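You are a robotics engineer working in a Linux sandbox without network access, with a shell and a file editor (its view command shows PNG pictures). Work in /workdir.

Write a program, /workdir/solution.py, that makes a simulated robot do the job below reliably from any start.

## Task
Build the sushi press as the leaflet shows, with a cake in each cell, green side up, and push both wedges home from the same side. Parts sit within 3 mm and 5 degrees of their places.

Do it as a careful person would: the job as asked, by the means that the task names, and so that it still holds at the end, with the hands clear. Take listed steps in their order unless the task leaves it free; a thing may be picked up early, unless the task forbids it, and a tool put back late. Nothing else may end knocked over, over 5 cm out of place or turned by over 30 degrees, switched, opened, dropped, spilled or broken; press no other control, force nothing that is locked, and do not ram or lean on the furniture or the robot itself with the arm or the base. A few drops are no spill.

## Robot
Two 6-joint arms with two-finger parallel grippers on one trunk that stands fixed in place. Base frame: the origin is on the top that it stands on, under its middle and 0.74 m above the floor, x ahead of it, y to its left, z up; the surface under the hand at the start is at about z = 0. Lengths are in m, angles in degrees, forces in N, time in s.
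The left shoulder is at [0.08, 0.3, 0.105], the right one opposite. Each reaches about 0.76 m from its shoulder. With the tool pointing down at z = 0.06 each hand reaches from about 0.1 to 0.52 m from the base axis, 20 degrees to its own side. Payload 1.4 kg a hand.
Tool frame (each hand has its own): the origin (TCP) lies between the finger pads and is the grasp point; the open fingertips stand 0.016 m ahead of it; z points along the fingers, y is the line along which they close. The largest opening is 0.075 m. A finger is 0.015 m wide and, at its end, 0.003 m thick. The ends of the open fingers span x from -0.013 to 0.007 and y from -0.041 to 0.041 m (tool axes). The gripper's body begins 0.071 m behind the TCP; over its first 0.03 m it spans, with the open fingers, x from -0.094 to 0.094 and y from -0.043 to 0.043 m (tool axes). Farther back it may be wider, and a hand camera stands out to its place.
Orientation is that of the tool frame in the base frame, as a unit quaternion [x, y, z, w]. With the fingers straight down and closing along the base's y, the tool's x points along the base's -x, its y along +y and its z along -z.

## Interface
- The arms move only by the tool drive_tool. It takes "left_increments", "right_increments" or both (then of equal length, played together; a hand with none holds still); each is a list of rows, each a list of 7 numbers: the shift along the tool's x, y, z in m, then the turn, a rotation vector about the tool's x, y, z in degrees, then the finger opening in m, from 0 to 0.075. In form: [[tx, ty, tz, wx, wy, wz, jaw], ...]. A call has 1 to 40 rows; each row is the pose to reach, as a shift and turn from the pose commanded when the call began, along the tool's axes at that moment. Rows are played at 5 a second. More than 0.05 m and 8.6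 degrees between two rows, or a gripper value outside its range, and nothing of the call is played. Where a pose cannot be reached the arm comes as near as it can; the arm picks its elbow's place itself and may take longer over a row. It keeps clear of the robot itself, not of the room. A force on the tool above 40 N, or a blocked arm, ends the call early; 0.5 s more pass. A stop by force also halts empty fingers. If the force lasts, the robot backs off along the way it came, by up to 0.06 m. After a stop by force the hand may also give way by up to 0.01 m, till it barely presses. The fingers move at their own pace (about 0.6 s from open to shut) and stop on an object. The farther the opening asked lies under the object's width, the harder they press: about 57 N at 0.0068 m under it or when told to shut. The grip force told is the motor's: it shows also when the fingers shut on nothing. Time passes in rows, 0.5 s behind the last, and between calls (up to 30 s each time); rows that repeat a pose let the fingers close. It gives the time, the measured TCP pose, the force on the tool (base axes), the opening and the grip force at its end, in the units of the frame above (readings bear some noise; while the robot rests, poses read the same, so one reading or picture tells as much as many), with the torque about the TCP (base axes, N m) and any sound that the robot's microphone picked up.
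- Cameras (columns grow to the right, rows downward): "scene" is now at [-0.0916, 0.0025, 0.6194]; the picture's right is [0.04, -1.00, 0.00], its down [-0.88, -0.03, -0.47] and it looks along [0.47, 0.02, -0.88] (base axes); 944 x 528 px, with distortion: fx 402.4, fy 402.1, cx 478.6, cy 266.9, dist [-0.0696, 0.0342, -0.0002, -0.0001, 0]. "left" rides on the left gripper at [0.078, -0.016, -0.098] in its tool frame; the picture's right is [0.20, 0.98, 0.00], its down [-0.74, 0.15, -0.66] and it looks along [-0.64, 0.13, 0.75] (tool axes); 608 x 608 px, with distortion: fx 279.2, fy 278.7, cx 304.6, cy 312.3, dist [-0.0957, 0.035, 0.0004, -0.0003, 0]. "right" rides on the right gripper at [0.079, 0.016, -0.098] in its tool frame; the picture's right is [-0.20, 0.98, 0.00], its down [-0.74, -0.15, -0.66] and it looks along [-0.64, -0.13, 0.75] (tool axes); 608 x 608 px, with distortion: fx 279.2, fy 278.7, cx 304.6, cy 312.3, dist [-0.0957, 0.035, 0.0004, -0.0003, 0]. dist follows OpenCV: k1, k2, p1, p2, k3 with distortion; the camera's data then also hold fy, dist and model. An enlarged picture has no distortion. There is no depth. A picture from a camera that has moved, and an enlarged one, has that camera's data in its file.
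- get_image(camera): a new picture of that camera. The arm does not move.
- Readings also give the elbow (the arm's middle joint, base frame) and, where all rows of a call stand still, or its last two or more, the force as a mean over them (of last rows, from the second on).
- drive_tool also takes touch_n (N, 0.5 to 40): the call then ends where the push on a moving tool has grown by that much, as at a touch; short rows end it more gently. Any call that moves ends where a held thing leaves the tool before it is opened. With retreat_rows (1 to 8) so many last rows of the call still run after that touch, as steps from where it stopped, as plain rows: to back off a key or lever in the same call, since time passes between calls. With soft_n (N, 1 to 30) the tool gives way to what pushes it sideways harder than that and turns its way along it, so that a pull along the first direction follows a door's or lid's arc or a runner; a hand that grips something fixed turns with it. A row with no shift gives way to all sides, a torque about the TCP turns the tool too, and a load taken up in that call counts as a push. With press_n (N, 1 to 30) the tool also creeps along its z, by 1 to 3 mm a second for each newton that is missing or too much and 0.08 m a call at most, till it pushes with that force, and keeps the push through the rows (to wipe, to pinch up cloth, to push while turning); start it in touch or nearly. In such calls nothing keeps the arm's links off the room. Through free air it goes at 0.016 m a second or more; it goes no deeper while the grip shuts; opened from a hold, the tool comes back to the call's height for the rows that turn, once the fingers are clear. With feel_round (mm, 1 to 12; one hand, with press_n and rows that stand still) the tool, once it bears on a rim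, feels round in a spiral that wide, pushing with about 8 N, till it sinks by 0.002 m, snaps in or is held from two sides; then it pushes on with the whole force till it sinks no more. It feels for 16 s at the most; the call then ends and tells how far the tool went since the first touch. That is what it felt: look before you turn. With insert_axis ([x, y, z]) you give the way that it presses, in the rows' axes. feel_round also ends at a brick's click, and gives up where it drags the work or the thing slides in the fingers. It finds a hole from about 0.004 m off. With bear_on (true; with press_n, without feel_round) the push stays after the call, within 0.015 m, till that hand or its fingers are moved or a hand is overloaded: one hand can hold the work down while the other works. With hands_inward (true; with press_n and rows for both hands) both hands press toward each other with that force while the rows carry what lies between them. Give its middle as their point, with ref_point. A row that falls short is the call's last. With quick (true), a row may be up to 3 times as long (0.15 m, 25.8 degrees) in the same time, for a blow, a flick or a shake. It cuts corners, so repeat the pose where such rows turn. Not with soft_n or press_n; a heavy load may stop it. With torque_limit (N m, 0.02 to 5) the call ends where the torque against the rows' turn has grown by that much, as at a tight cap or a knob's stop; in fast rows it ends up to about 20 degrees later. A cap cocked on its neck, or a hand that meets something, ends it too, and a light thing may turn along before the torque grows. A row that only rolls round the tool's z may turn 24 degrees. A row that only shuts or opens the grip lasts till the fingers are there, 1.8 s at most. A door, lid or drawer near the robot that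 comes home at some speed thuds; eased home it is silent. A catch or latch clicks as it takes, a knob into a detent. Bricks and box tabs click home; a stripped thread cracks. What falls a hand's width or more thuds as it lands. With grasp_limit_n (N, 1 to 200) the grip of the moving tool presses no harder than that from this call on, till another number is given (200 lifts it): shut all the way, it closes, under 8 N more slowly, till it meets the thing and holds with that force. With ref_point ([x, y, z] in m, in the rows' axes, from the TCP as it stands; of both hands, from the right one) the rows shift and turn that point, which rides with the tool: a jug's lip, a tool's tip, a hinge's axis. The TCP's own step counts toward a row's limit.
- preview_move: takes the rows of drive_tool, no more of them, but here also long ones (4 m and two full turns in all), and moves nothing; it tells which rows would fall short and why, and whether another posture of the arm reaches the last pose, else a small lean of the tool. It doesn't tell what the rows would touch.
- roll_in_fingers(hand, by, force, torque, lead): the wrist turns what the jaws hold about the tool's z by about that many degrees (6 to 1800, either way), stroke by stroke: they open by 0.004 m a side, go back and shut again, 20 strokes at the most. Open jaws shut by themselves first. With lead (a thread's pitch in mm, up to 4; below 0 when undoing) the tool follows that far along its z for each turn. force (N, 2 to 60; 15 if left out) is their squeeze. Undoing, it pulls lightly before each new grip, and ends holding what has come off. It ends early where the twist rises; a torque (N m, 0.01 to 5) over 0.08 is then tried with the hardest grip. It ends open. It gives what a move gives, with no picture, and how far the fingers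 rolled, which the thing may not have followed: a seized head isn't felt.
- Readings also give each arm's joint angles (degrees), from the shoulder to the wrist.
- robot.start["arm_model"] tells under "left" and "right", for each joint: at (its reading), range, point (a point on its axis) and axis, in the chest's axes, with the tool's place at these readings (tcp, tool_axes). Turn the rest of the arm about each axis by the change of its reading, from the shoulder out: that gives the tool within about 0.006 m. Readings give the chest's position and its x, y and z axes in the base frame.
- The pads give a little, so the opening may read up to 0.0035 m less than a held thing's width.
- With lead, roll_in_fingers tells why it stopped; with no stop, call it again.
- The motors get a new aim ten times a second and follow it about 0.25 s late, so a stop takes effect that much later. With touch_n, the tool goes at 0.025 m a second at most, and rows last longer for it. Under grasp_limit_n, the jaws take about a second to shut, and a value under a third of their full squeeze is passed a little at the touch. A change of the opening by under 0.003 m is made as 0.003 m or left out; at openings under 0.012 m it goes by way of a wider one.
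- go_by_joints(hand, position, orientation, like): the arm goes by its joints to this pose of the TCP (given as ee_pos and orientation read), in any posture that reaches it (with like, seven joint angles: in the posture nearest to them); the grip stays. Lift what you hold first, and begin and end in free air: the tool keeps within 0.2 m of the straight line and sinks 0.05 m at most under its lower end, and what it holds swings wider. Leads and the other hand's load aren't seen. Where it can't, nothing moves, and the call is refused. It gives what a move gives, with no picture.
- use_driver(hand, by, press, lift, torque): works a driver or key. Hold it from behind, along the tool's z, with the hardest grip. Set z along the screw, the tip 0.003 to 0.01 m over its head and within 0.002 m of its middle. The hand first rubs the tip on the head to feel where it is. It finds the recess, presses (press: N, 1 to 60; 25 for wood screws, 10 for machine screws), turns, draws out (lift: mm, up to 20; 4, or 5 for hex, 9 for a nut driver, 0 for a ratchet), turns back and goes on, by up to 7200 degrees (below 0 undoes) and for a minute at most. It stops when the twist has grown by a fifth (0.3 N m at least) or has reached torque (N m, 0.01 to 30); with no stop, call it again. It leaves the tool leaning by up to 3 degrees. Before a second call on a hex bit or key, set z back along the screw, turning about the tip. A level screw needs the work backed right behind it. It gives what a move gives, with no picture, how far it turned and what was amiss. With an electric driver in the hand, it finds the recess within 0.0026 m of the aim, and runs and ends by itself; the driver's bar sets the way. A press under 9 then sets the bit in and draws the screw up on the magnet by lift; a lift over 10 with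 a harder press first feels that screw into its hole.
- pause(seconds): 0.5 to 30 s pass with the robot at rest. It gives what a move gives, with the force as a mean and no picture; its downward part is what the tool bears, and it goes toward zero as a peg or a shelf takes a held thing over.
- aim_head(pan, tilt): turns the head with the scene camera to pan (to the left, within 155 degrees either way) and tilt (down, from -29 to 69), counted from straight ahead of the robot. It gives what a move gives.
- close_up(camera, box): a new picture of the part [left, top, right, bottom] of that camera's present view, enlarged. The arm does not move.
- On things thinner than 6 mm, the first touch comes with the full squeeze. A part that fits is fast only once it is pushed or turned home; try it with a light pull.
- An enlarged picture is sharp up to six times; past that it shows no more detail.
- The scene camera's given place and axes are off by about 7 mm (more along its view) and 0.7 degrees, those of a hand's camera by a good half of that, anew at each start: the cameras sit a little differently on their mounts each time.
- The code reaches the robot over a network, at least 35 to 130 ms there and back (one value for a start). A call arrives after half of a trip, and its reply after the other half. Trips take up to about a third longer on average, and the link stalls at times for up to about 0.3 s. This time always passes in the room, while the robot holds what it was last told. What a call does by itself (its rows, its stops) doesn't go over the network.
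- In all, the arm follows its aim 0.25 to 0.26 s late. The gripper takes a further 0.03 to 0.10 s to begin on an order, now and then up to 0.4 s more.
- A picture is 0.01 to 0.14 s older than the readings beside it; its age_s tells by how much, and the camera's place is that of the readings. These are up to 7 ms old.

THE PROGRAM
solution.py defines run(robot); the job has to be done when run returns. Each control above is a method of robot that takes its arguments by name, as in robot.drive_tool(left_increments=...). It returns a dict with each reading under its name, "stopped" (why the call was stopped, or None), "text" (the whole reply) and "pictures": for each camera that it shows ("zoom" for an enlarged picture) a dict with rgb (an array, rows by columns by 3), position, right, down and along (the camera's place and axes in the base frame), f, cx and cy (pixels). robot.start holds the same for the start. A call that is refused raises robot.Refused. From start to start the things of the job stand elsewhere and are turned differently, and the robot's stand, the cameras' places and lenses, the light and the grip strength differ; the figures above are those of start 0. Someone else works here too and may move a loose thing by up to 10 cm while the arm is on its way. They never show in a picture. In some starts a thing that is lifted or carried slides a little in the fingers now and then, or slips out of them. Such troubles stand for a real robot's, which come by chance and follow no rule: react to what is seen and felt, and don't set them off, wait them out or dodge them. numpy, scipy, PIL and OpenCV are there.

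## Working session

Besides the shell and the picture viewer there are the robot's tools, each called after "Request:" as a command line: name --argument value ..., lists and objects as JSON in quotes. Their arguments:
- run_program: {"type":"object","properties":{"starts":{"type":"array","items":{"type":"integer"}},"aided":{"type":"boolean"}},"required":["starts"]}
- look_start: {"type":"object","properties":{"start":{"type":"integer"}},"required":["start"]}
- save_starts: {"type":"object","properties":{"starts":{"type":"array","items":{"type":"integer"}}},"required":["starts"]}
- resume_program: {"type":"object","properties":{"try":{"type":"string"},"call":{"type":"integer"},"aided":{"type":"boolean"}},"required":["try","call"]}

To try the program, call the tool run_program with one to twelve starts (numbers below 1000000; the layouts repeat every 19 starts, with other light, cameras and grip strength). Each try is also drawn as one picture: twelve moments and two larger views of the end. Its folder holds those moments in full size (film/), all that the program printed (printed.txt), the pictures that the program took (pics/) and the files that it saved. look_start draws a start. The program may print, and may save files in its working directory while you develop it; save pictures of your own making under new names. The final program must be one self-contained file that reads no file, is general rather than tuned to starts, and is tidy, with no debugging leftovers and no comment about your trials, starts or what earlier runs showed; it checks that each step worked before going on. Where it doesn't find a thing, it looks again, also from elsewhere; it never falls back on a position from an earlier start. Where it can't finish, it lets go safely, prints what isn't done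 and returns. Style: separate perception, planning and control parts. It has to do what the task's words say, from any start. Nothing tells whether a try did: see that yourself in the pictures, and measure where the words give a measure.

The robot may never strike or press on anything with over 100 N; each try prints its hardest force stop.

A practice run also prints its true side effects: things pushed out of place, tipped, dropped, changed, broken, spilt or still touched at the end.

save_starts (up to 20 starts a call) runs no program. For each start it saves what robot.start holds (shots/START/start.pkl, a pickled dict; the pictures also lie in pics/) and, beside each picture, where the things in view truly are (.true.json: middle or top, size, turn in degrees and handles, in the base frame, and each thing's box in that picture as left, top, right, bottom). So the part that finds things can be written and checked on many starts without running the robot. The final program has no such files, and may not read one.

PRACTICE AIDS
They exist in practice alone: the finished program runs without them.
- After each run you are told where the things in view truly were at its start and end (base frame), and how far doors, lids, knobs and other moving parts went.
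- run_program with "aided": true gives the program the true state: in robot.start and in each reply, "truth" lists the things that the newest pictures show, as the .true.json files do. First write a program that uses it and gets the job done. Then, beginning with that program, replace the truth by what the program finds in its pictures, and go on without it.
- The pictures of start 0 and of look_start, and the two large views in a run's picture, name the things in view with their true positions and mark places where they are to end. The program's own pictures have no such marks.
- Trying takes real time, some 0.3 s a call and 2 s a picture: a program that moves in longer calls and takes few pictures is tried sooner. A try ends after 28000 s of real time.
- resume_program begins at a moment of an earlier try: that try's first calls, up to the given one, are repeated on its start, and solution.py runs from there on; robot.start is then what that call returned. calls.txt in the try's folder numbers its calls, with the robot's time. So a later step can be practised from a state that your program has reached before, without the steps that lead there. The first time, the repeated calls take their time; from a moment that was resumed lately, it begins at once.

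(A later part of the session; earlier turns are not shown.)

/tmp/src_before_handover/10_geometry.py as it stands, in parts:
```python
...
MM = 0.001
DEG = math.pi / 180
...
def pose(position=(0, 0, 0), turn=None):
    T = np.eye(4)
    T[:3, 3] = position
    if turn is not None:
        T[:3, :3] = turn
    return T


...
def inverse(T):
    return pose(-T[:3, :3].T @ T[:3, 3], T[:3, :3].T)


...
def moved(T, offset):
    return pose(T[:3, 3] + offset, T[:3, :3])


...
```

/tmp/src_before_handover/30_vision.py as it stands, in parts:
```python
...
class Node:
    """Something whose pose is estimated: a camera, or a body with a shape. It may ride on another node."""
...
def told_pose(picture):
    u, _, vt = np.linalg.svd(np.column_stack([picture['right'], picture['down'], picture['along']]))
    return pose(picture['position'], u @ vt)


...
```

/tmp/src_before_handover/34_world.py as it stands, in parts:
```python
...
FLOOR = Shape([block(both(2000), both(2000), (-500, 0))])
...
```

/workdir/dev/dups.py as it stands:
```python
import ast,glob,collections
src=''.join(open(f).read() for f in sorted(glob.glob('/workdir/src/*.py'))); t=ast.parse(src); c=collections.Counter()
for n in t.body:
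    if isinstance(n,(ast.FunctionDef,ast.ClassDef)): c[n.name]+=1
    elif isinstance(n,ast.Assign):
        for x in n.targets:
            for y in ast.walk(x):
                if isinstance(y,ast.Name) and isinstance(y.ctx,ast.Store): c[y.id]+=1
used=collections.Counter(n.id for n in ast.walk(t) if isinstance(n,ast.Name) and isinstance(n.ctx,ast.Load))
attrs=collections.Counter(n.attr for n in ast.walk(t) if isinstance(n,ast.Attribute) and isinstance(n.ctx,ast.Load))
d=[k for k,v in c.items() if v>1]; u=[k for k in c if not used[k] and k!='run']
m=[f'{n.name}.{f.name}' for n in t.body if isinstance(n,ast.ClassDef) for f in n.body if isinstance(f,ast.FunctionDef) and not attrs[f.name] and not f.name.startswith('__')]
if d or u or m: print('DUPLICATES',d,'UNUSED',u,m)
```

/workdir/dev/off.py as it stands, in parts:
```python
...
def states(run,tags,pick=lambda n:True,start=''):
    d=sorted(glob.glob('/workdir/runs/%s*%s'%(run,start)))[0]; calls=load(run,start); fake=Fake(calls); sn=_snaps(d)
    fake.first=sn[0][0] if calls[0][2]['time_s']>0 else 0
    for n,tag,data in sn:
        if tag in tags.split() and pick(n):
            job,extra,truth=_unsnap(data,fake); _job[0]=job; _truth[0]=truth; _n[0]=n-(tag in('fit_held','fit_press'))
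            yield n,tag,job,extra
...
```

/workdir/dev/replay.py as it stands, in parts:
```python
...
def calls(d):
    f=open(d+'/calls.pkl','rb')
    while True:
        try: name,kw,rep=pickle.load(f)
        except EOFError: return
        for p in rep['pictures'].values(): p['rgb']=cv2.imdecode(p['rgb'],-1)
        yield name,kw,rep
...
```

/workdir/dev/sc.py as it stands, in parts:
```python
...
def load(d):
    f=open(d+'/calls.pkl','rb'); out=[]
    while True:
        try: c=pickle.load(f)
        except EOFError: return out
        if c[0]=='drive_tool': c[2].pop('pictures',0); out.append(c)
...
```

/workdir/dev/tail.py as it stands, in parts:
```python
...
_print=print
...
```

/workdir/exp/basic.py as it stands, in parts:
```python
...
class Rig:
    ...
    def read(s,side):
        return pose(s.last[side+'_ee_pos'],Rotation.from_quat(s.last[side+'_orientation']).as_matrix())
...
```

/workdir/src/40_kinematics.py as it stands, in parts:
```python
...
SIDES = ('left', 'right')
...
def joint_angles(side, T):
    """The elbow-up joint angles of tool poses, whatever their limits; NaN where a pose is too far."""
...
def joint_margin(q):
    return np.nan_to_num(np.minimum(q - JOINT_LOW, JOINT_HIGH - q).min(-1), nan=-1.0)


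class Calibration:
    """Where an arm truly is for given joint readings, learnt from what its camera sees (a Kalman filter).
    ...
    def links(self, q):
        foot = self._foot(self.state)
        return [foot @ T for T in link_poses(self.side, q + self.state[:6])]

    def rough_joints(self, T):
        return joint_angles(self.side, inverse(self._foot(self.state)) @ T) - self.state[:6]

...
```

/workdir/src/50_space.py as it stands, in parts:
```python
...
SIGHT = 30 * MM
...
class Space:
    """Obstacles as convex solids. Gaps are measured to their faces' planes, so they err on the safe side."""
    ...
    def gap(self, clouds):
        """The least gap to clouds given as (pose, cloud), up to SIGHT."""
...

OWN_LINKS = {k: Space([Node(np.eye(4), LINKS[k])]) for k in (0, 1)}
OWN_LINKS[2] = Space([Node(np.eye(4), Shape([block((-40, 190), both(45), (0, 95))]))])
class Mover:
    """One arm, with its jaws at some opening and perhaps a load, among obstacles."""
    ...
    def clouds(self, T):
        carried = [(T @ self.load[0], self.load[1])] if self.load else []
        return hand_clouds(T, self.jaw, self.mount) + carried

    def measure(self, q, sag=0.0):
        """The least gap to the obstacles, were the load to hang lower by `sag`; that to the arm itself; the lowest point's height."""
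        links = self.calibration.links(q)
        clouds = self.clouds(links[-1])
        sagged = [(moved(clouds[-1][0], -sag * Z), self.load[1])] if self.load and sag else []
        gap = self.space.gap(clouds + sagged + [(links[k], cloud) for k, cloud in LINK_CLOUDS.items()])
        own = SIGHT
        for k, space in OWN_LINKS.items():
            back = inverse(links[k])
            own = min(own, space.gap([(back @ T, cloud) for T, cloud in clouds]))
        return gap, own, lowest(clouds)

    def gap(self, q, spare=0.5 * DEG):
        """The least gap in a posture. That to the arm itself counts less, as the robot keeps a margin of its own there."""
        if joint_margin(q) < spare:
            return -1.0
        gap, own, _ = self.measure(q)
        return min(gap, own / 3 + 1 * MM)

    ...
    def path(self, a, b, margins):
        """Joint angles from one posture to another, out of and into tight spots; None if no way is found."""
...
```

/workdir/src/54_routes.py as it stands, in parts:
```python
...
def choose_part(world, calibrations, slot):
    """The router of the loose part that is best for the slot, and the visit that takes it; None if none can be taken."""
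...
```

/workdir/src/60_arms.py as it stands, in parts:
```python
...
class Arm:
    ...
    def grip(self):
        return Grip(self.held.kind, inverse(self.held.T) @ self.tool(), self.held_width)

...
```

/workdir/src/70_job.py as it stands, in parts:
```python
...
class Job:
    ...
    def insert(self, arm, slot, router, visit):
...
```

```bash
cd /workdir; grep -H "TRUE MOVE" runs/055_*/dev.txt | cut -c10-120; grep "!!\|PICK\|PUT" runs/055_start57/dev.txt | cut -c1-200 | sed -n '1,80p' | grep -A30 "middle cake stuck"
```

```text
start50/dev.txt: 236   49 #12 !! TRUE MOVE sushi press base [55.  6.  0.]
start54/dev.txt:1110  889 #474 !! TRUE MOVE sushi press base [3. 1. 0.]
start55/dev.txt: 244   60 #17 !! TRUE MOVE sushi press base [ 48. -13.   0.]
start55/dev.txt:1327 1115 #594 !! TRUE MOVE sushi press base [4. 1. 0.]
 889  642 #371 !! The middle cake stuck short of its place.
 892  644 #373 PUT left w50 tilt 11 cam-low jaw 60 g0.0 c0.1 drop 0.025 at [331.2   0.5  88.6]
 925  658 #387 PICK left cake right w50 tilt 15 cam-low jaw 68 g2.1 c0.0 drop None at [ 224.2 -483.8   33. ] 
 954  693 #405 PUT right w50 tilt 14 cam-low jaw 60 g0.0 c0.8 drop 0.028 at [326.9  57.6  89.5]
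1005  720 #420 PICK right cake right w45 tilt 16 cam-low jaw 57 g1.9 c0.2 drop None at [ 175.5 -335.    34.5] 
1019  742 #429 !! The right cake: the fingers met something on their way to the cake.
1038  748 #436 PICK right cake right w45 tilt 2  jaw 57 g2.0 c0.1 drop None at [ 171.1 -319.7   34.3] 
1047  763 #443 !! The right cake: the fingers met something on their way to the cake.
1063  769 #450 PICK right cake right w45 tilt 16 cam-low jaw 57 g1.4 c0.2 drop None at [ 174.9 -331.9   35.4] 
1070  784 #457 !! The right cake: the fingers met something on their way to the cake.
1086  790 #464 PICK right cake right w45 tilt 16 cam-low jaw 63 g4.5 c0.0 drop None at [ 178.4 -346.1   38.4] 
1109  815 #480 PUT right w45 tilt 15 cam-low jaw 51 g0.0 c2.5 drop 0.028 at [350.4 -52.1  85.4]
1123  826 #485 PUT right w45 tilt 9 cam-low jaw 51 g0.0 c2.2 drop 0.028 at [352.  -52.2  85.9]
1153  841 #498 PICK lid right w16 tilt 15 cam-low jaw 42 g1.1 c0.0 drop None at [ 300.1 -258.8   53.5] 
1171  863 #510 PUT right w16 tilt 15 cam-low jaw 26 g0.0 c0.4 drop 0.0 at [330.9  -0.7 104.6]
1199  884 #525 PICK bar right w30 tilt 30 cam-low jaw 48 g1.6 c0.1 drop None at [ 288.6 -404.    30.3] 
1218  904 #539 PUT right w30 tilt 30 cam-low jaw 40 g0.0 c0.4 drop 0.0 at [331.9 -24.5 119. ]
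1246  925 #552 PICK left wedge left w14 tilt 15 cam-low jaw 32 g0.7 c0.2 drop None at [443.  -58.2  22.3] 
1265  955 #559 PICK left wedge left w14 tilt 29 cam-low jaw 32 g0.7 c0.1 drop None at [443.4 -62.6  22.4] 
1275  972 #567 !! The left wedge: the fingers met something on their way to the wedge.
1289  986 #576 PICK left wedge left w14 tilt 29 cam-low jaw 32 g0.9 c0.0 drop None at [444.3 -53.9  23.4] 
1308 1014 #591 PUT left w14 tilt 30 cam-low jaw 24 g0.0 c0.4 drop 0.0035 at [286.1 121.2 134.8]
1333 1036 #605 PICK right wedge right w8 tilt 1  jaw 34 g1.7 c0.2 drop None at [ 230.6 -205.5   28.6] 
1351 1070 #619 !! The right wedge: the fingers did not close on the wedge as they should.
1363 1080 #627 PICK right wedge right w14 tilt 13 cam-low jaw 32 g0.7 c0.3 drop None at [ 246.2 -191.9   29.6] 
1379 1106 #641 PUT right w14 tilt 15 cam-low jaw 30 g0.0 c0.0 drop None at [179.7  12.9  23. ]
1388 1125 #650 PICK right wedge right w14 tilt 15 cam-low jaw 32 g0.7 c0.4 drop None at [172.3  16.1  21. ] 
1400 1147 #665 PUT right w14 tilt 15 cam-low jaw 24 g0.0 c0.1 drop 0.0035 at [ 305.3 -122.   131.7]
1516 1349 #783 !! The press is built.
1517 1349 #784 !! JUDGE OK wedges -1.1 -0.4 
```

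```bash
cd /workdir && awk '{n=substr($3,2)+0} (n>=421 && n<=429)||(n>=437&&n<=443)||(n>=451&&n<=457)||(n>=560&&n<=567)||(n>=606&&n<=619)' runs/055_start57/dev.txt | cut -c11-220 | grep -v "^#[0-9]*       [a-z ]* q0"; ls runs/055_start57/ov | grep "^42[3-9]\|^44[0-3]\|^56[0-7]\|^61[0-9]" | tr '\n' ' '
```

```text
#425     loose cake True 0.26/208 moved [ 0.9 -2.6  3.3  0.2 -1.4  0.5] cam [1.2 0.6 0.8 0.1 0.  0. ] err [-2.  -3.9 -0.6] yaw -165/-164 tilt 2/0
#427       drive right 5 [ 6.6 -0.5 24.7] {'touch_n': 5.0} F [0.1 0.1 0.2] w 56.3   SHORT
#427     feel_to left 14.4 [ 0.5 -0.6 14.3] 0.1 deg
#428       drive right 4 [ 5.4 -0.7 17.5] {'touch_n': 5.0} F [ 0.7 -0.3  1. ] w 56.3   SHORT
#428     feel_to left 18.4 [ 0.5 -0.6 18.3] 0.1 deg
#429 !! The right cake: the fingers met something on their way to the cake.
#439     loose cake True 0.25/199 moved [-0.3 -1.3  0.6 -0.3 -0.3  0.1] cam [ 0.9  0.5 -0.   0.1 -0.1 -0. ] err [-2.  -2.6 -0. ] yaw -164/-164 tilt 1/0
#441       drive right 5 [-0.4 -0.1 27.5] {'touch_n': 5.0} F [0.  0.8 0.5] w 56.3   SHORT
#441     feel_to left 12.6 [-0.4 -0.7 12.5] 0.2 deg
#442       drive right 4 [ 0.4  0.5 16.5] {'touch_n': 5.0} F [ 0.1 -0.2  0.7] w 56.3   
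#442     feel_to left 3.2 [1.5 0.8 2.7] 0.4 deg
#443       drive right 5 [  0.1  -0.6 -30.1] {} F [-0.4  0.  -1.3] w 56.3   SHORT
#443 !! The right cake: the fingers met something on their way to the cake.
#453     loose cake True 0.20/206 moved [ 0.3  0.5 -0.1  0.   0.3 -0. ] cam [ 1.1  0.2  0.   0.1 -0.   0.1] err [-2.1 -3.1 -0.1] yaw -165/-164 tilt 1/0
#455       drive right 5 [ 7.2 -0.3 27.5] {'touch_n': 5.0} F [ 1.2 -0.4  0. ] w 56.3   SHORT
#455     feel_to left 16.6 [ 0.5 -0.3 16.6] 0.2 deg
#456       drive right 4 [ 5.6 -0.7 19.8] {'touch_n': 5.0} F [0.9 0.1 0.6] w 56.3   SHORT
#456     feel_to left 20.6 [ 0.5 -0.3 20.6] 0.2 deg
#457 !! The right cake: the fingers met something on their way to the cake.
#563     loose wedge True 0.27/267 moved [ 0.5 -0.5 -0.1  0.4  0.1  0.1] cam [-0.5  0.3  0.8  0.1  0.  -0. ] err [ 1.6 -7.6  0. ] yaw 171/171 tilt 1/0
#565       drive left 4 [11.  -0.6 20.2] {'touch_n': 5.0} F [ 1.  -0.7  0.5] w 31.9   
#565     feel_to left 1.6 [-0.4  0.3  1.5] 0.3 deg
#566       drive left 2 [ 2.1 -0.1  3.6] {'touch_n': 5.0} F [-0.6 -0.1  0.8] w 31.9   
#566     feel_to left 3.5 [ 0.2 -1.   3.4] 0.5 deg
#567 !! The left wedge: the fingers met something on their way to the wedge.
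#612     loose wedge True 0.42/308 moved [ 1.1  0.7 -0.5  0.4  1.1  0.7] cam [-0.2  0.2 -0.1 -0.  -0.   0. ] err [-0.9 -3.4 -0.1] yaw 127/128 tilt 2/0
#614       drive right 4 [-0.4 -0.6 23.6] {'touch_n': 5.0} F [-0.3  0.   1. ] w 33.9   
#614     feel_to left 1.4 [-0.4  1.   0.9] 0.1 deg
#615       drive right 2 [-0.2 -0.1  4.1] {'touch_n': 5.0} F [-0.3 -0.2 -0.1] w 33.9   
#615     feel_to left 0.9 [-0.1  0.7  0.6] 0.2 deg
#617     shut {'grasp_limit_n': 40.0} w 12.9 N 37.1
#619 !! The right wedge: the fingers did not close on the wedge as they should.
425_103_loose.jpg 563_146_loose.jpg 612_160_loose.jpg 
```

```bash
cd /workdir && cat > /tmp/t.py <<'EOF'
exec(open('/workdir/dev/off.py').read())
import re
mount=None
for d in sorted(glob.glob('/workdir/runs/05[15]_*')+glob.glob('/workdir/runs/04[58]_*')):
    f=open(d+'/calls.pkl','rb'); i=-1; cal={}
    while True:
        try: name,kw,rep=pickle.load(f)
        except EOFError: break
        i+=1
        if i==0:
            for s in SIDES:
                T=pose(rep[s+'_ee_pos'],Rotation.from_quat(rep[s+'_orientation']).as_matrix()); cal[s]=Calibration(s,inverse(T)@told_pose(rep['pictures'][s]))
        if name=='drive_tool' and 'short' in rep['text']:
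            s='left' if 'left_increments' in kw else 'right'
            T=pose(rep[s+'_ee_pos'],Rotation.from_quat(rep[s+'_orientation']).as_matrix()); q=joint_angles(s,T)
            m=Mover(cal[s],Space([Node(np.eye(4),FLOOR)]),rep[s+'_gripper_width']); links=cal[s].links(q); cl=m.clouds(links[-1])
            own={k:[round(sp.gap([(inverse(links[k])@T,c)])/MM) for T,c in cl] for k,sp in OWN_LINKS.items()}
            _print(d[-11:],i,s,(q/DEG).round(),'margin %.0f'%(joint_margin(q)/DEG),{k:v for k,v in own.items() if min(v)<30},[l for l in rep['text'].split('\n') if 'short' in l][0][:150])
EOF
python3 /tmp/t.py | cut -c1-330
```

```text
045_start19 131 left [ 51. -16.  52.  69.  -8. -29.] margin 19 {0: [8, 8, 29, 30, 12, 20], 1: [30, 30, 30, 30, 5, 13]} left hand out of reach, approached as far as the arm can: row 1 (row 1: the arm would meet the robot's body; short by 0.003 m and 1.0 degrees)
045_start19 245 left [-122.  -23.   65.   51.   60.   84.] margin 20 {} left hand out of reach, approached as far as the arm can: row 5 (row 5: the arm would meet the robot's body; short by 0.006 m and 0.0 degrees)
045_start19 247 left [-122.  -23.   65.   51.   60.   84.] margin 20 {} left hand out of reach, approached as far as the arm can: row 1 (row 1: the arm would meet the robot's body; short by 0.008 m and 0.0 degrees)
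045_start19 248 left [-122.  -23.   65.   51.   60.   84.] margin 20 {} left hand out of reach, approached as far as the arm can: row 1 (row 1: the arm would meet the robot's body; short by 0.007 m and 0.0 degrees)
045_start19 402 right [-14. -36.  54.  65. -12.  60.] margin 23 {0: [30, 30, 26, 7, 12, 30]} right hand out of reach, approached as far as the arm can: row 3 (row 3: the arm would meet the robot's body; short by 0.005 m and 0.0 degrees)
045_start19 403 right [-14. -36.  54.  65. -12.  61.] margin 23 {0: [30, 30, 26, 7, 12, 30]} right hand out of reach, approached as far as the arm can: row 1 (row 1: the arm would meet the robot's body; short by 0.008 m and 0.0 degrees)
045_start19 416 right [-25. -29.  52.  68.   1.  51.] margin 20 {0: [30, 30, 19, 7, 14, 30], 1: [30, 30, 30, 30, 29, 30]} right hand out of reach, approached as far as the arm can: row 3 (row 3: the arm would meet the robot's body; short by 0.011 m and 0.0 degrees)
045_start19 417 right [-25. -27.  55.  64.   1.  51.] margin 24 {0: [30, 30, 20, 8, 13, 30]} right hand out of reach, approached as far as the arm can: row 3 (row 3: the arm would meet the robot's body; short by 0.003 m and 0.0 degrees)
045_start19 430 right [-14. -36.  53.  67. -12.  60.] margin 21 {0: [30, 30, 25, 5, 11, 30], 1: [30, 30, 30, 30, 26, 30]} right hand out of reach, approached as far as the arm can: row 2 (row 2: the arm would meet the robot's body; short by 0.004 m and 0.0 degrees)
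045_start19 431 right [-14. -36.  53.  67. -12.  60.] margin 21 {0: [30, 30, 25, 5, 10, 30], 1: [30, 30, 30, 30, 26, 30]} right hand out of reach, approached as far as the arm can: row 1 (row 1: the arm would meet the robot's body; short by 0.008 m and 0.0 degrees)
048_start38 300 right [-14. -36.  53.  66. -13.  60.] margin 22 {0: [30, 30, 24, 5, 11, 30], 1: [30, 30, 30, 30, 27, 30]} right hand out of reach, approached as far as the arm can: row 2 (row 2: the arm would meet the robot's body; short by 0.003 m and 0.0 degrees)
048_start38 301 right [-14. -36.  53.  66. -13.  61.] margin 22 {0: [30, 30, 25, 5, 11, 30], 1: [30, 30, 30, 30, 27, 30]} right hand out of reach, approached as far as the arm can: row 1 (row 1: the arm would meet the robot's body; short by 0.007 m and 0.0 degrees)
048_start38 374 right [-25. -30.  51.  69.   1.  50.] margin 19 {0: [30, 30, 20, 7, 13, 30], 1: [30, 30, 30, 28, 30, 30]} right hand out of reach, approached as far as the arm can: row 2 (row 2: the arm would meet the robot's body; short by 0.007 m and 0.0 degrees)
048_start38 375 right [-25. -30.  51.  69.   1.  50.] margin 19 {0: [30, 30, 20, 7, 13, 30], 1: [30, 30, 30, 28, 30, 30]} right hand out of reach, approached as far as the arm can: row 1 (row 1: the arm would meet the robot's body; short by 0.006 m and 0.0 degrees)
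051_start41 394 left [ 98. -17.  42.  81. -10. -15.] margin 7 {0: [10, 14, 30, 30, 25, 30], 1: [30, 25, 30, 30, 17, 12]} left hand out of reach, approached as far as the arm can: row 10 (row 10: the arm would meet the robot's body; short by 0.01 m and 1.0 degrees)
051_start41 447 left [ 99. -16.  42.  80. -11. -15.] margin 8 {0: [9, 14, 30, 30, 25, 30], 1: [30, 24, 30, 30, 16, 11]} left hand out of reach, approached as far as the arm can: row 10 (row 10: the arm would meet the robot's body; short by 0.007 m and 1.0 degrees)
051_start41 500 left [ 99. -17.  42.  81. -10. -15.] margin 7 {0: [10, 14, 30, 30, 26, 30], 1: [30, 25, 30, 30, 17, 11]} left hand out of reach, approached as far as the arm can: row 10 (row 10: the arm would meet the robot's body; short by 0.008 m and 1.0 degrees)
051_start41 552 left [ 98. -17.  41.  81. -10. -15.] margin 7 {0: [10, 14, 30, 30, 25, 30], 1: [30, 25, 30, 30, 18, 13]} left hand out of reach, approached as far as the arm can: row 10 (row 10: the arm would meet the robot's body; short by 0.01 m and 1.0 degrees)
051_start41 604 left [ 99. -17.  42.  81. -10. -15.] margin 7 {0: [9, 14, 30, 30, 25, 30], 1: [30, 24, 30, 30, 16, 11]} left hand out of reach, approached as far as the arm can: row 10 (row 10: the arm would meet the robot's body; short by 0.01 m and 1.0 degrees)
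051_start41 656 left [ 99. -17.  42.  80. -11. -15.] margin 8 {0: [9, 14, 30, 30, 25, 30], 1: [30, 24, 30, 30, 16, 11]} left hand out of reach, approached as far as the arm can: row 10 (row 10: the arm would meet the robot's body; short by 0.008 m and 1.0 degrees)
051_start41 708 left [ 99. -17.  42.  80. -10. -15.] margin 8 {0: [10, 15, 30, 30, 26, 30], 1: [30, 25, 30, 30, 16, 11]} left hand out of reach, approached as far as the arm can: row 10 (row 10: the arm would meet the robot's body; short by 0.01 m and 1.0 degrees)
051_start41 760 left [100. -17.  42.  80. -10. -14.] margin 8 {0: [9, 14, 30, 30, 25, 30], 1: [30, 24, 30, 30, 16, 10]} left hand out of reach, approached as far as the arm can: row 10 (row 10: the arm would meet the robot's body; short by 0.009 m and 1.0 degrees)
051_start41 812 left [ 99. -17.  42.  80. -10. -15.] margin 8 {0: [10, 15, 30, 30, 26, 30], 1: [30, 25, 30, 30, 16, 11]} left hand out of reach, approached as far as the arm can: row 10 (row 10: the arm would meet the robot's body; short by 0.009 m and 1.0 degrees)
051_start41 864 left [ 99. -17.  42.  80. -10. -15.] margin 8 {0: [9, 14, 30, 30, 25, 30], 1: [30, 24, 30, 30, 16, 11]} left hand out of reach, approached as far as the arm can: row 10 (row 10: the arm would meet the robot's body; short by 0.01 m and 1.0 degrees)
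051_start41 916 left [ 98. -17.  42.  80. -10. -15.] margin 8 {0: [10, 14, 30, 30, 25, 30], 1: [30, 25, 30, 30, 17, 12]} left hand out of reach, approached as far as the arm can: row 10 (row 10: the arm would meet the robot's body; short by 0.009 m and 1.0 degrees)
051_start41 968 left [ 99. -17.  42.  80. -10. -15.] margin 8 {0: [10, 15, 30, 30, 26, 30], 1: [30, 25, 30, 30, 17, 11]} left hand out of reach, approached as far as the arm can: row 10 (row 10: the arm would meet the robot's body; short by 0.01 m and 1.0 degrees)
051_start41 1020 left [ 98. -17.  42.  80. -10. -15.] margin 8 {0: [9, 14, 30, 30, 25, 30], 1: [30, 24, 30, 30, 16, 11]} left hand out of reach, approached as far as the arm can: row 10 (row 10: the arm would meet the robot's body; short by 0.008 m and 1.0 degrees)
055_start55 542 right [ 37.  34. -43.  82.  14. -54.] margin 6 {2: [30, 30, 30, 30, 29, 30]} right hand out of reach, approached as far as the arm can: row 3 (row 3: joint 4 at its end (1 is at the shoulder); short by 0.003 m and 1.0 degrees)
055_start55 543 right [ 37.  33. -41.  82.  14. -54.] margin 6 {2: [30, 30, 30, 30, 29, 30]} right hand out of reach, approached as far as the arm can: row 1 (row 1: joint 4 at its end (1 is at the shoulder); short by 0.006 m and 2.0 degrees)
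055_start57 427 right [-14. -37.  54.  66. -12.  60.] margin 22 {0: [30, 30, 25, 5, 11, 30], 1: [30, 30, 30, 30, 29, 30]} right hand out of reach, approached as far as the arm can: row 3 (row 3: the arm would meet the robot's body; short by 0.008 m and 0.0 degrees)
055_start57 428 right [-14. -37.  54.  66. -12.  60.] margin 22 {0: [30, 30, 25, 5, 11, 30], 1: [30, 30, 30, 30, 29, 30]} right hand out of reach, approached as far as the arm can: row 1 (row 1: the arm would meet the robot's body; short by 0.006 m and 0.0 degrees)
055_start57 441 right [-25. -28.  52.  67.   1.  50.] margin 21 {0: [30, 30, 19, 7, 14, 30], 1: [30, 30, 30, 30, 27, 30]} right hand out of reach, approached as far as the arm can: row 3 (row 3: the arm would meet the robot's body; short by 0.006 m and 0.0 degrees)
055_start57 443 right [-24. -27.  55.  64.   1.  51.] margin 24 {0: [30, 30, 20, 8, 14, 30]} right hand out of reach, approached as far as the arm can: row 1 (row 1: the arm would meet the robot's body; short by 0.005 m and 0.0 degrees)
055_start57 455 right [-15. -36.  54.  66. -12.  60.] margin 22 {0: [30, 30, 25, 6, 11, 30], 1: [30, 30, 30, 30, 29, 30]} right hand out of reach, approached as far as the arm can: row 3 (row 3: the arm would meet the robot's body; short by 0.01 m and 0.0 degrees)
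055_start57 456 right [-15. -36.  54.  66. -12.  60.] margin 22 {0: [30, 30, 25, 6, 11, 30], 1: [30, 30, 30, 30, 29, 30]} right hand out of reach, approached as far as the arm can: row 1 (row 1: the arm would meet the robot's body; short by 0.006 m and 0.0 degrees)
```

```bash
cd /workdir && cat > /tmp/t.py <<'EOF'
exec(open('/workdir/dev/off.py').read())
import collections
H=collections.defaultdict(list)
for d in sorted(glob.glob('/workdir/runs/05[15]_*')+glob.glob('/workdir/runs/04[58]_*')):
    f=open(d+'/calls.pkl','rb'); i=-1; cal={}
    while True:
        try: name,kw,rep=pickle.load(f)
        except EOFError: break
        i+=1
        if i==0:
            for s in SIDES:
                T=pose(rep[s+'_ee_pos'],Rotation.from_quat(rep[s+'_orientation']).as_matrix()); cal[s]=Calibration(s,inverse(T)@told_pose(rep['pictures'][s]))
        if name=='drive_tool':
            s='left' if 'left_increments' in kw else 'right'
            T=pose(rep[s+'_ee_pos'],Rotation.from_quat(rep[s+'_orientation']).as_matrix()); q=joint_angles(s,T)
            m=Mover(cal[s],Space([Node(np.eye(4),FLOOR)]),rep[s+'_gripper_width']); links=cal[s].links(q); cl=m.clouds(links[-1])
            for k,sp in OWN_LINKS.items():
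                for j,(T,c) in enumerate(cl):
                    g=round(sp.gap([(inverse(links[k])@T,c)])/MM)
                    if g<16 and 'short' not in rep['text']: H[k,'tip base tip base palm cam'.split()[j]].append(g)
for k,v in sorted(H.items()): _print(k,sorted(collections.Counter(v).items()))
EOF
python3 /tmp/t.py | cut -c1-330
```

```text
(0, 'base') [(5, 8), (6, 12), (7, 11), (8, 7), (9, 6), (10, 9), (11, 7), (12, 4), (13, 6), (14, 11), (15, 5)]
(0, 'cam') [(4, 2), (5, 4), (7, 2), (8, 7), (9, 2), (10, 1), (11, 11), (12, 19), (13, 2), (14, 10), (15, 17)]
(0, 'palm') [(1, 3), (2, 4), (3, 2), (5, 1), (6, 2), (9, 3), (10, 7), (11, 10), (12, 10), (13, 16), (14, 14), (15, 5)]
(0, 'tip') [(7, 1), (8, 1), (9, 8), (10, 7), (12, 4), (13, 7), (14, 2), (15, 1)]
(1, 'base') [(14, 1)]
(1, 'cam') [(4, 1), (5, 2), (6, 1), (7, 1), (8, 4), (10, 7), (11, 19), (12, 13), (13, 8), (14, 5), (15, 16)]
(1, 'palm') [(1, 2), (2, 6), (3, 2), (5, 4), (6, 2), (7, 2), (8, 2), (9, 1), (15, 1)]
(2, 'cam') [(14, 1)]
(2, 'palm') [(9, 1), (10, 6), (11, 5), (12, 1), (13, 8), (14, 2), (15, 11)]
```

```bash
cd /workdir && cat > /tmp/e6.py <<'EOF'
import sys; sys.path.insert(0,'dev'); from ed import *
sub('src/50_space.py','''        own = SIGHT
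        for k, space in OWN_LINKS.items():
''','''        own = OWN_LINKS[0].gap([(inverse(links[0]) @ T, cloud) for T, cloud in clouds[:4]]) - FINGER_MARGIN
        for k, space in OWN_LINKS.items():
''',
'''OWN_LINKS = {k''','''# The robot keeps the fingers this much further from the arm's own foot than the rest of the hand.
FINGER_MARGIN = 7.5 * MM
OWN_LINKS = {k''')
EOF
python3 /tmp/e6.py; cat > /tmp/t.py <<'EOF'
exec(open('/workdir/dev/off.py').read())
for n,tag,job,extra in states('055','pick',lambda n:n in(420,),'57'):
    for i in range(4):
        r=choose_part(job.world,job.calibrations,extra[0]); v=r[1]; cal=job.calibrations[v.side]
        m=Mover(cal,r[0].spaces[v.side],v.jaw); _print([np.array(m.measure(cal.rough_joints(moved(v.T,s*v.away))))/MM for s in (0,.5,1)])
        r[0].body.failed_grips+=(v.grip.T,)
for n,tag,job,extra in states('055','pick',start='64'):
    if 'end' in extra[0].name: _print(n,extra[0].name)
EOF
python3 /tmp/t.py | cut -c1-200; grep "!!\|PICK\|PUT\|loose\|again" runs/055_start64/dev.txt | cut -c1-200 | grep -B3 -A12 "no end wall"
```

```text
   2  720 #420 PICK right cake right w45 tilt 3  jaw 63 g1.3 c0.0 drop None at [ 176.2 -336.8   31.4] 
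[array([ 8.7, 13.9, 13.8]), array([22. , 15.8, 29.8]), array([30. , 15.9, 45.8])]
   3  720 #420 PICK right cake right w45 tilt 3  jaw 57 g2.0 c0.6 drop None at [ 172.3 -322.3   31.2] 
[array([ 8.3,  7. , 13.7]), array([22.1,  7.1, 29.8]), array([30. ,  7.3, 45.9])]
   3  720 #420 PICK right cake right w45 tilt 16 cam-low jaw 57 g4.5 c0.0 drop None at [ 179.4 -349.4   34.7] 
[array([10.7, 13.1, 16. ]), array([21.2, 13.3, 31. ]), array([25.4, 13.4, 45.9])]
   4  720 #420 PICK right cake right w45 tilt 16 cam-low jaw 53 g2.5 c1.3 drop None at [ 175.2 -334.2   37.4] 
[array([13.2,  4.6, 18.8]), array([24.4,  4.7, 32.4]), array([30. ,  4.9, 46. ])]
84 left end wall
110 left end wall
117 left end wall
123 left end wall
127 left end wall
132 left end wall
168 right end wall
186 right end wall
213 right end wall
 632  363 #149 PUT left w10 tilt 15 cam-low jaw 20 g0.0 c3.1 drop 0.004 at [416.5  43.6  65.8]
 672  386 #168 PICK right end wall None None
 678  401 #172     find again True [598.5 356.    5.7] err [-1.5  0.   0.7] yaw -67/-67 tilt 90/90
 678  401 #172 !! The right end wall: no end wall can be taken.
 715  420 #186 PICK right end wall left w38 tilt 32 cam-high jaw 64 g2.5 c0.1 drop None at [593.4 365.6  21.1] [ 5.1 -8. ]
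 726  447 #194     loose end wall True 0.48/256 moved [ 1.4 -0.2  0.7 -0.3 -0.1 -0.1] cam [ 0.3  0.3  4.5 -0.3  0.1 -0. ] err [-1.6 -1.5  0.6] yaw -67/-67 tilt 90/90
 752  456 #204 PUT left w38 tilt 59 cam-low jaw 54 g0.0 c0.0 drop None at [167.1 -28.6  62.5]
 776  485 #213 PICK right end wall right w10 tilt 30 cam-high jaw 36 g0.7 c0.0 drop None at [177.6 -51.   63.1] 
 855  569 #242     loose end wall True 0.68/103 moved [ 0.1 -1.3 -1.  -0.2 -0.  -0.1] cam [ 0.6  0.3 -0.4 -0.   0.1 -0. ] err [-4.5 -3.4 -0.1] yaw -90/-138 tilt 90/90
 864  578 #251 PUT right w10 tilt 60 cam-low jaw 20 g0.0 c3.5 drop 0.0 at [ 358.  -128.5   67.1]
 893  603 #269 PICK left divider left w6 tilt 15 cam-low jaw 24 g0.6 c0.0 drop None at [404.  229.3  42.4] 
 909  629 #279     loose divider True 0.71/206 moved [-0.7  0.4 -0.4 -0.2  0.2 -0.1] cam [ 0.4  0.1  0.1 -0.1  0.1 -0. ] err [-4.  -2.2 -0.1] yaw 0/0 tilt 0/0
 920  638 #288 PUT left w6 tilt 15 cam-low jaw 16 g0.0 c1.1 drop 0.0 at [354.6 -14.5  62.5]
 942  660 #305 PICK right divider left w6 tilt 30 cam-low jaw 24 g0.6 c0.0 drop None at [418.9 290.5  42.4] 
 949  668 #310     loose divider True 0.70/208 moved [ 0.1 -0.6 -0.3 -0.2  0.  -0.2] cam [ 0.3 -0.2 -0.3 -0.   0.   0. ] err [-3.3 -2.  -0.1] yaw 0/0 tilt 0/0
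 959  676 #319 PUT left w6 tilt 30 cam-low jaw 16 g0.0 c0.4 drop 0.0 at [369.5 -70.6  61.7]
```

```bash
cd /workdir && cat mk.sh && ./mk.sh src/*.py dev/tail.py && wc -l src/*.py solution.py && cat dev/resume.txt; cat dev/patch.py; ls runs | tail -12
```

```text
#!/bin/bash
cat "$@" > /workdir/solution.py
python3 /workdir/dev/dups.py
    97 src/10_geometry.py
   131 src/20_solids.py
    43 src/22_robot_shapes.py
   113 src/24_shapes.py
   465 src/30_vision.py
   286 src/32_search.py
   146 src/34_world.py
   138 src/40_kinematics.py
   197 src/50_space.py
   101 src/52_grips.py
   344 src/54_routes.py
    86 src/56_handover.py
   174 src/60_arms.py
   395 src/62_eyes.py
   548 src/70_job.py
  3424 solution.py
  6688 total
/workdir/runs/051_start48 1189
for s,t in zip(job.world.slots,leaflet_slots()):
    b,v=s.body,s.visit; s.__dict__.update(t.__dict__); s.body=b; s.visit=v
job.troubled=False
053_start46
054_start48
055_start50
055_start51
055_start54
055_start55
055_start56
055_start57
055_start64
055_start65
055_start66
055_start67
```

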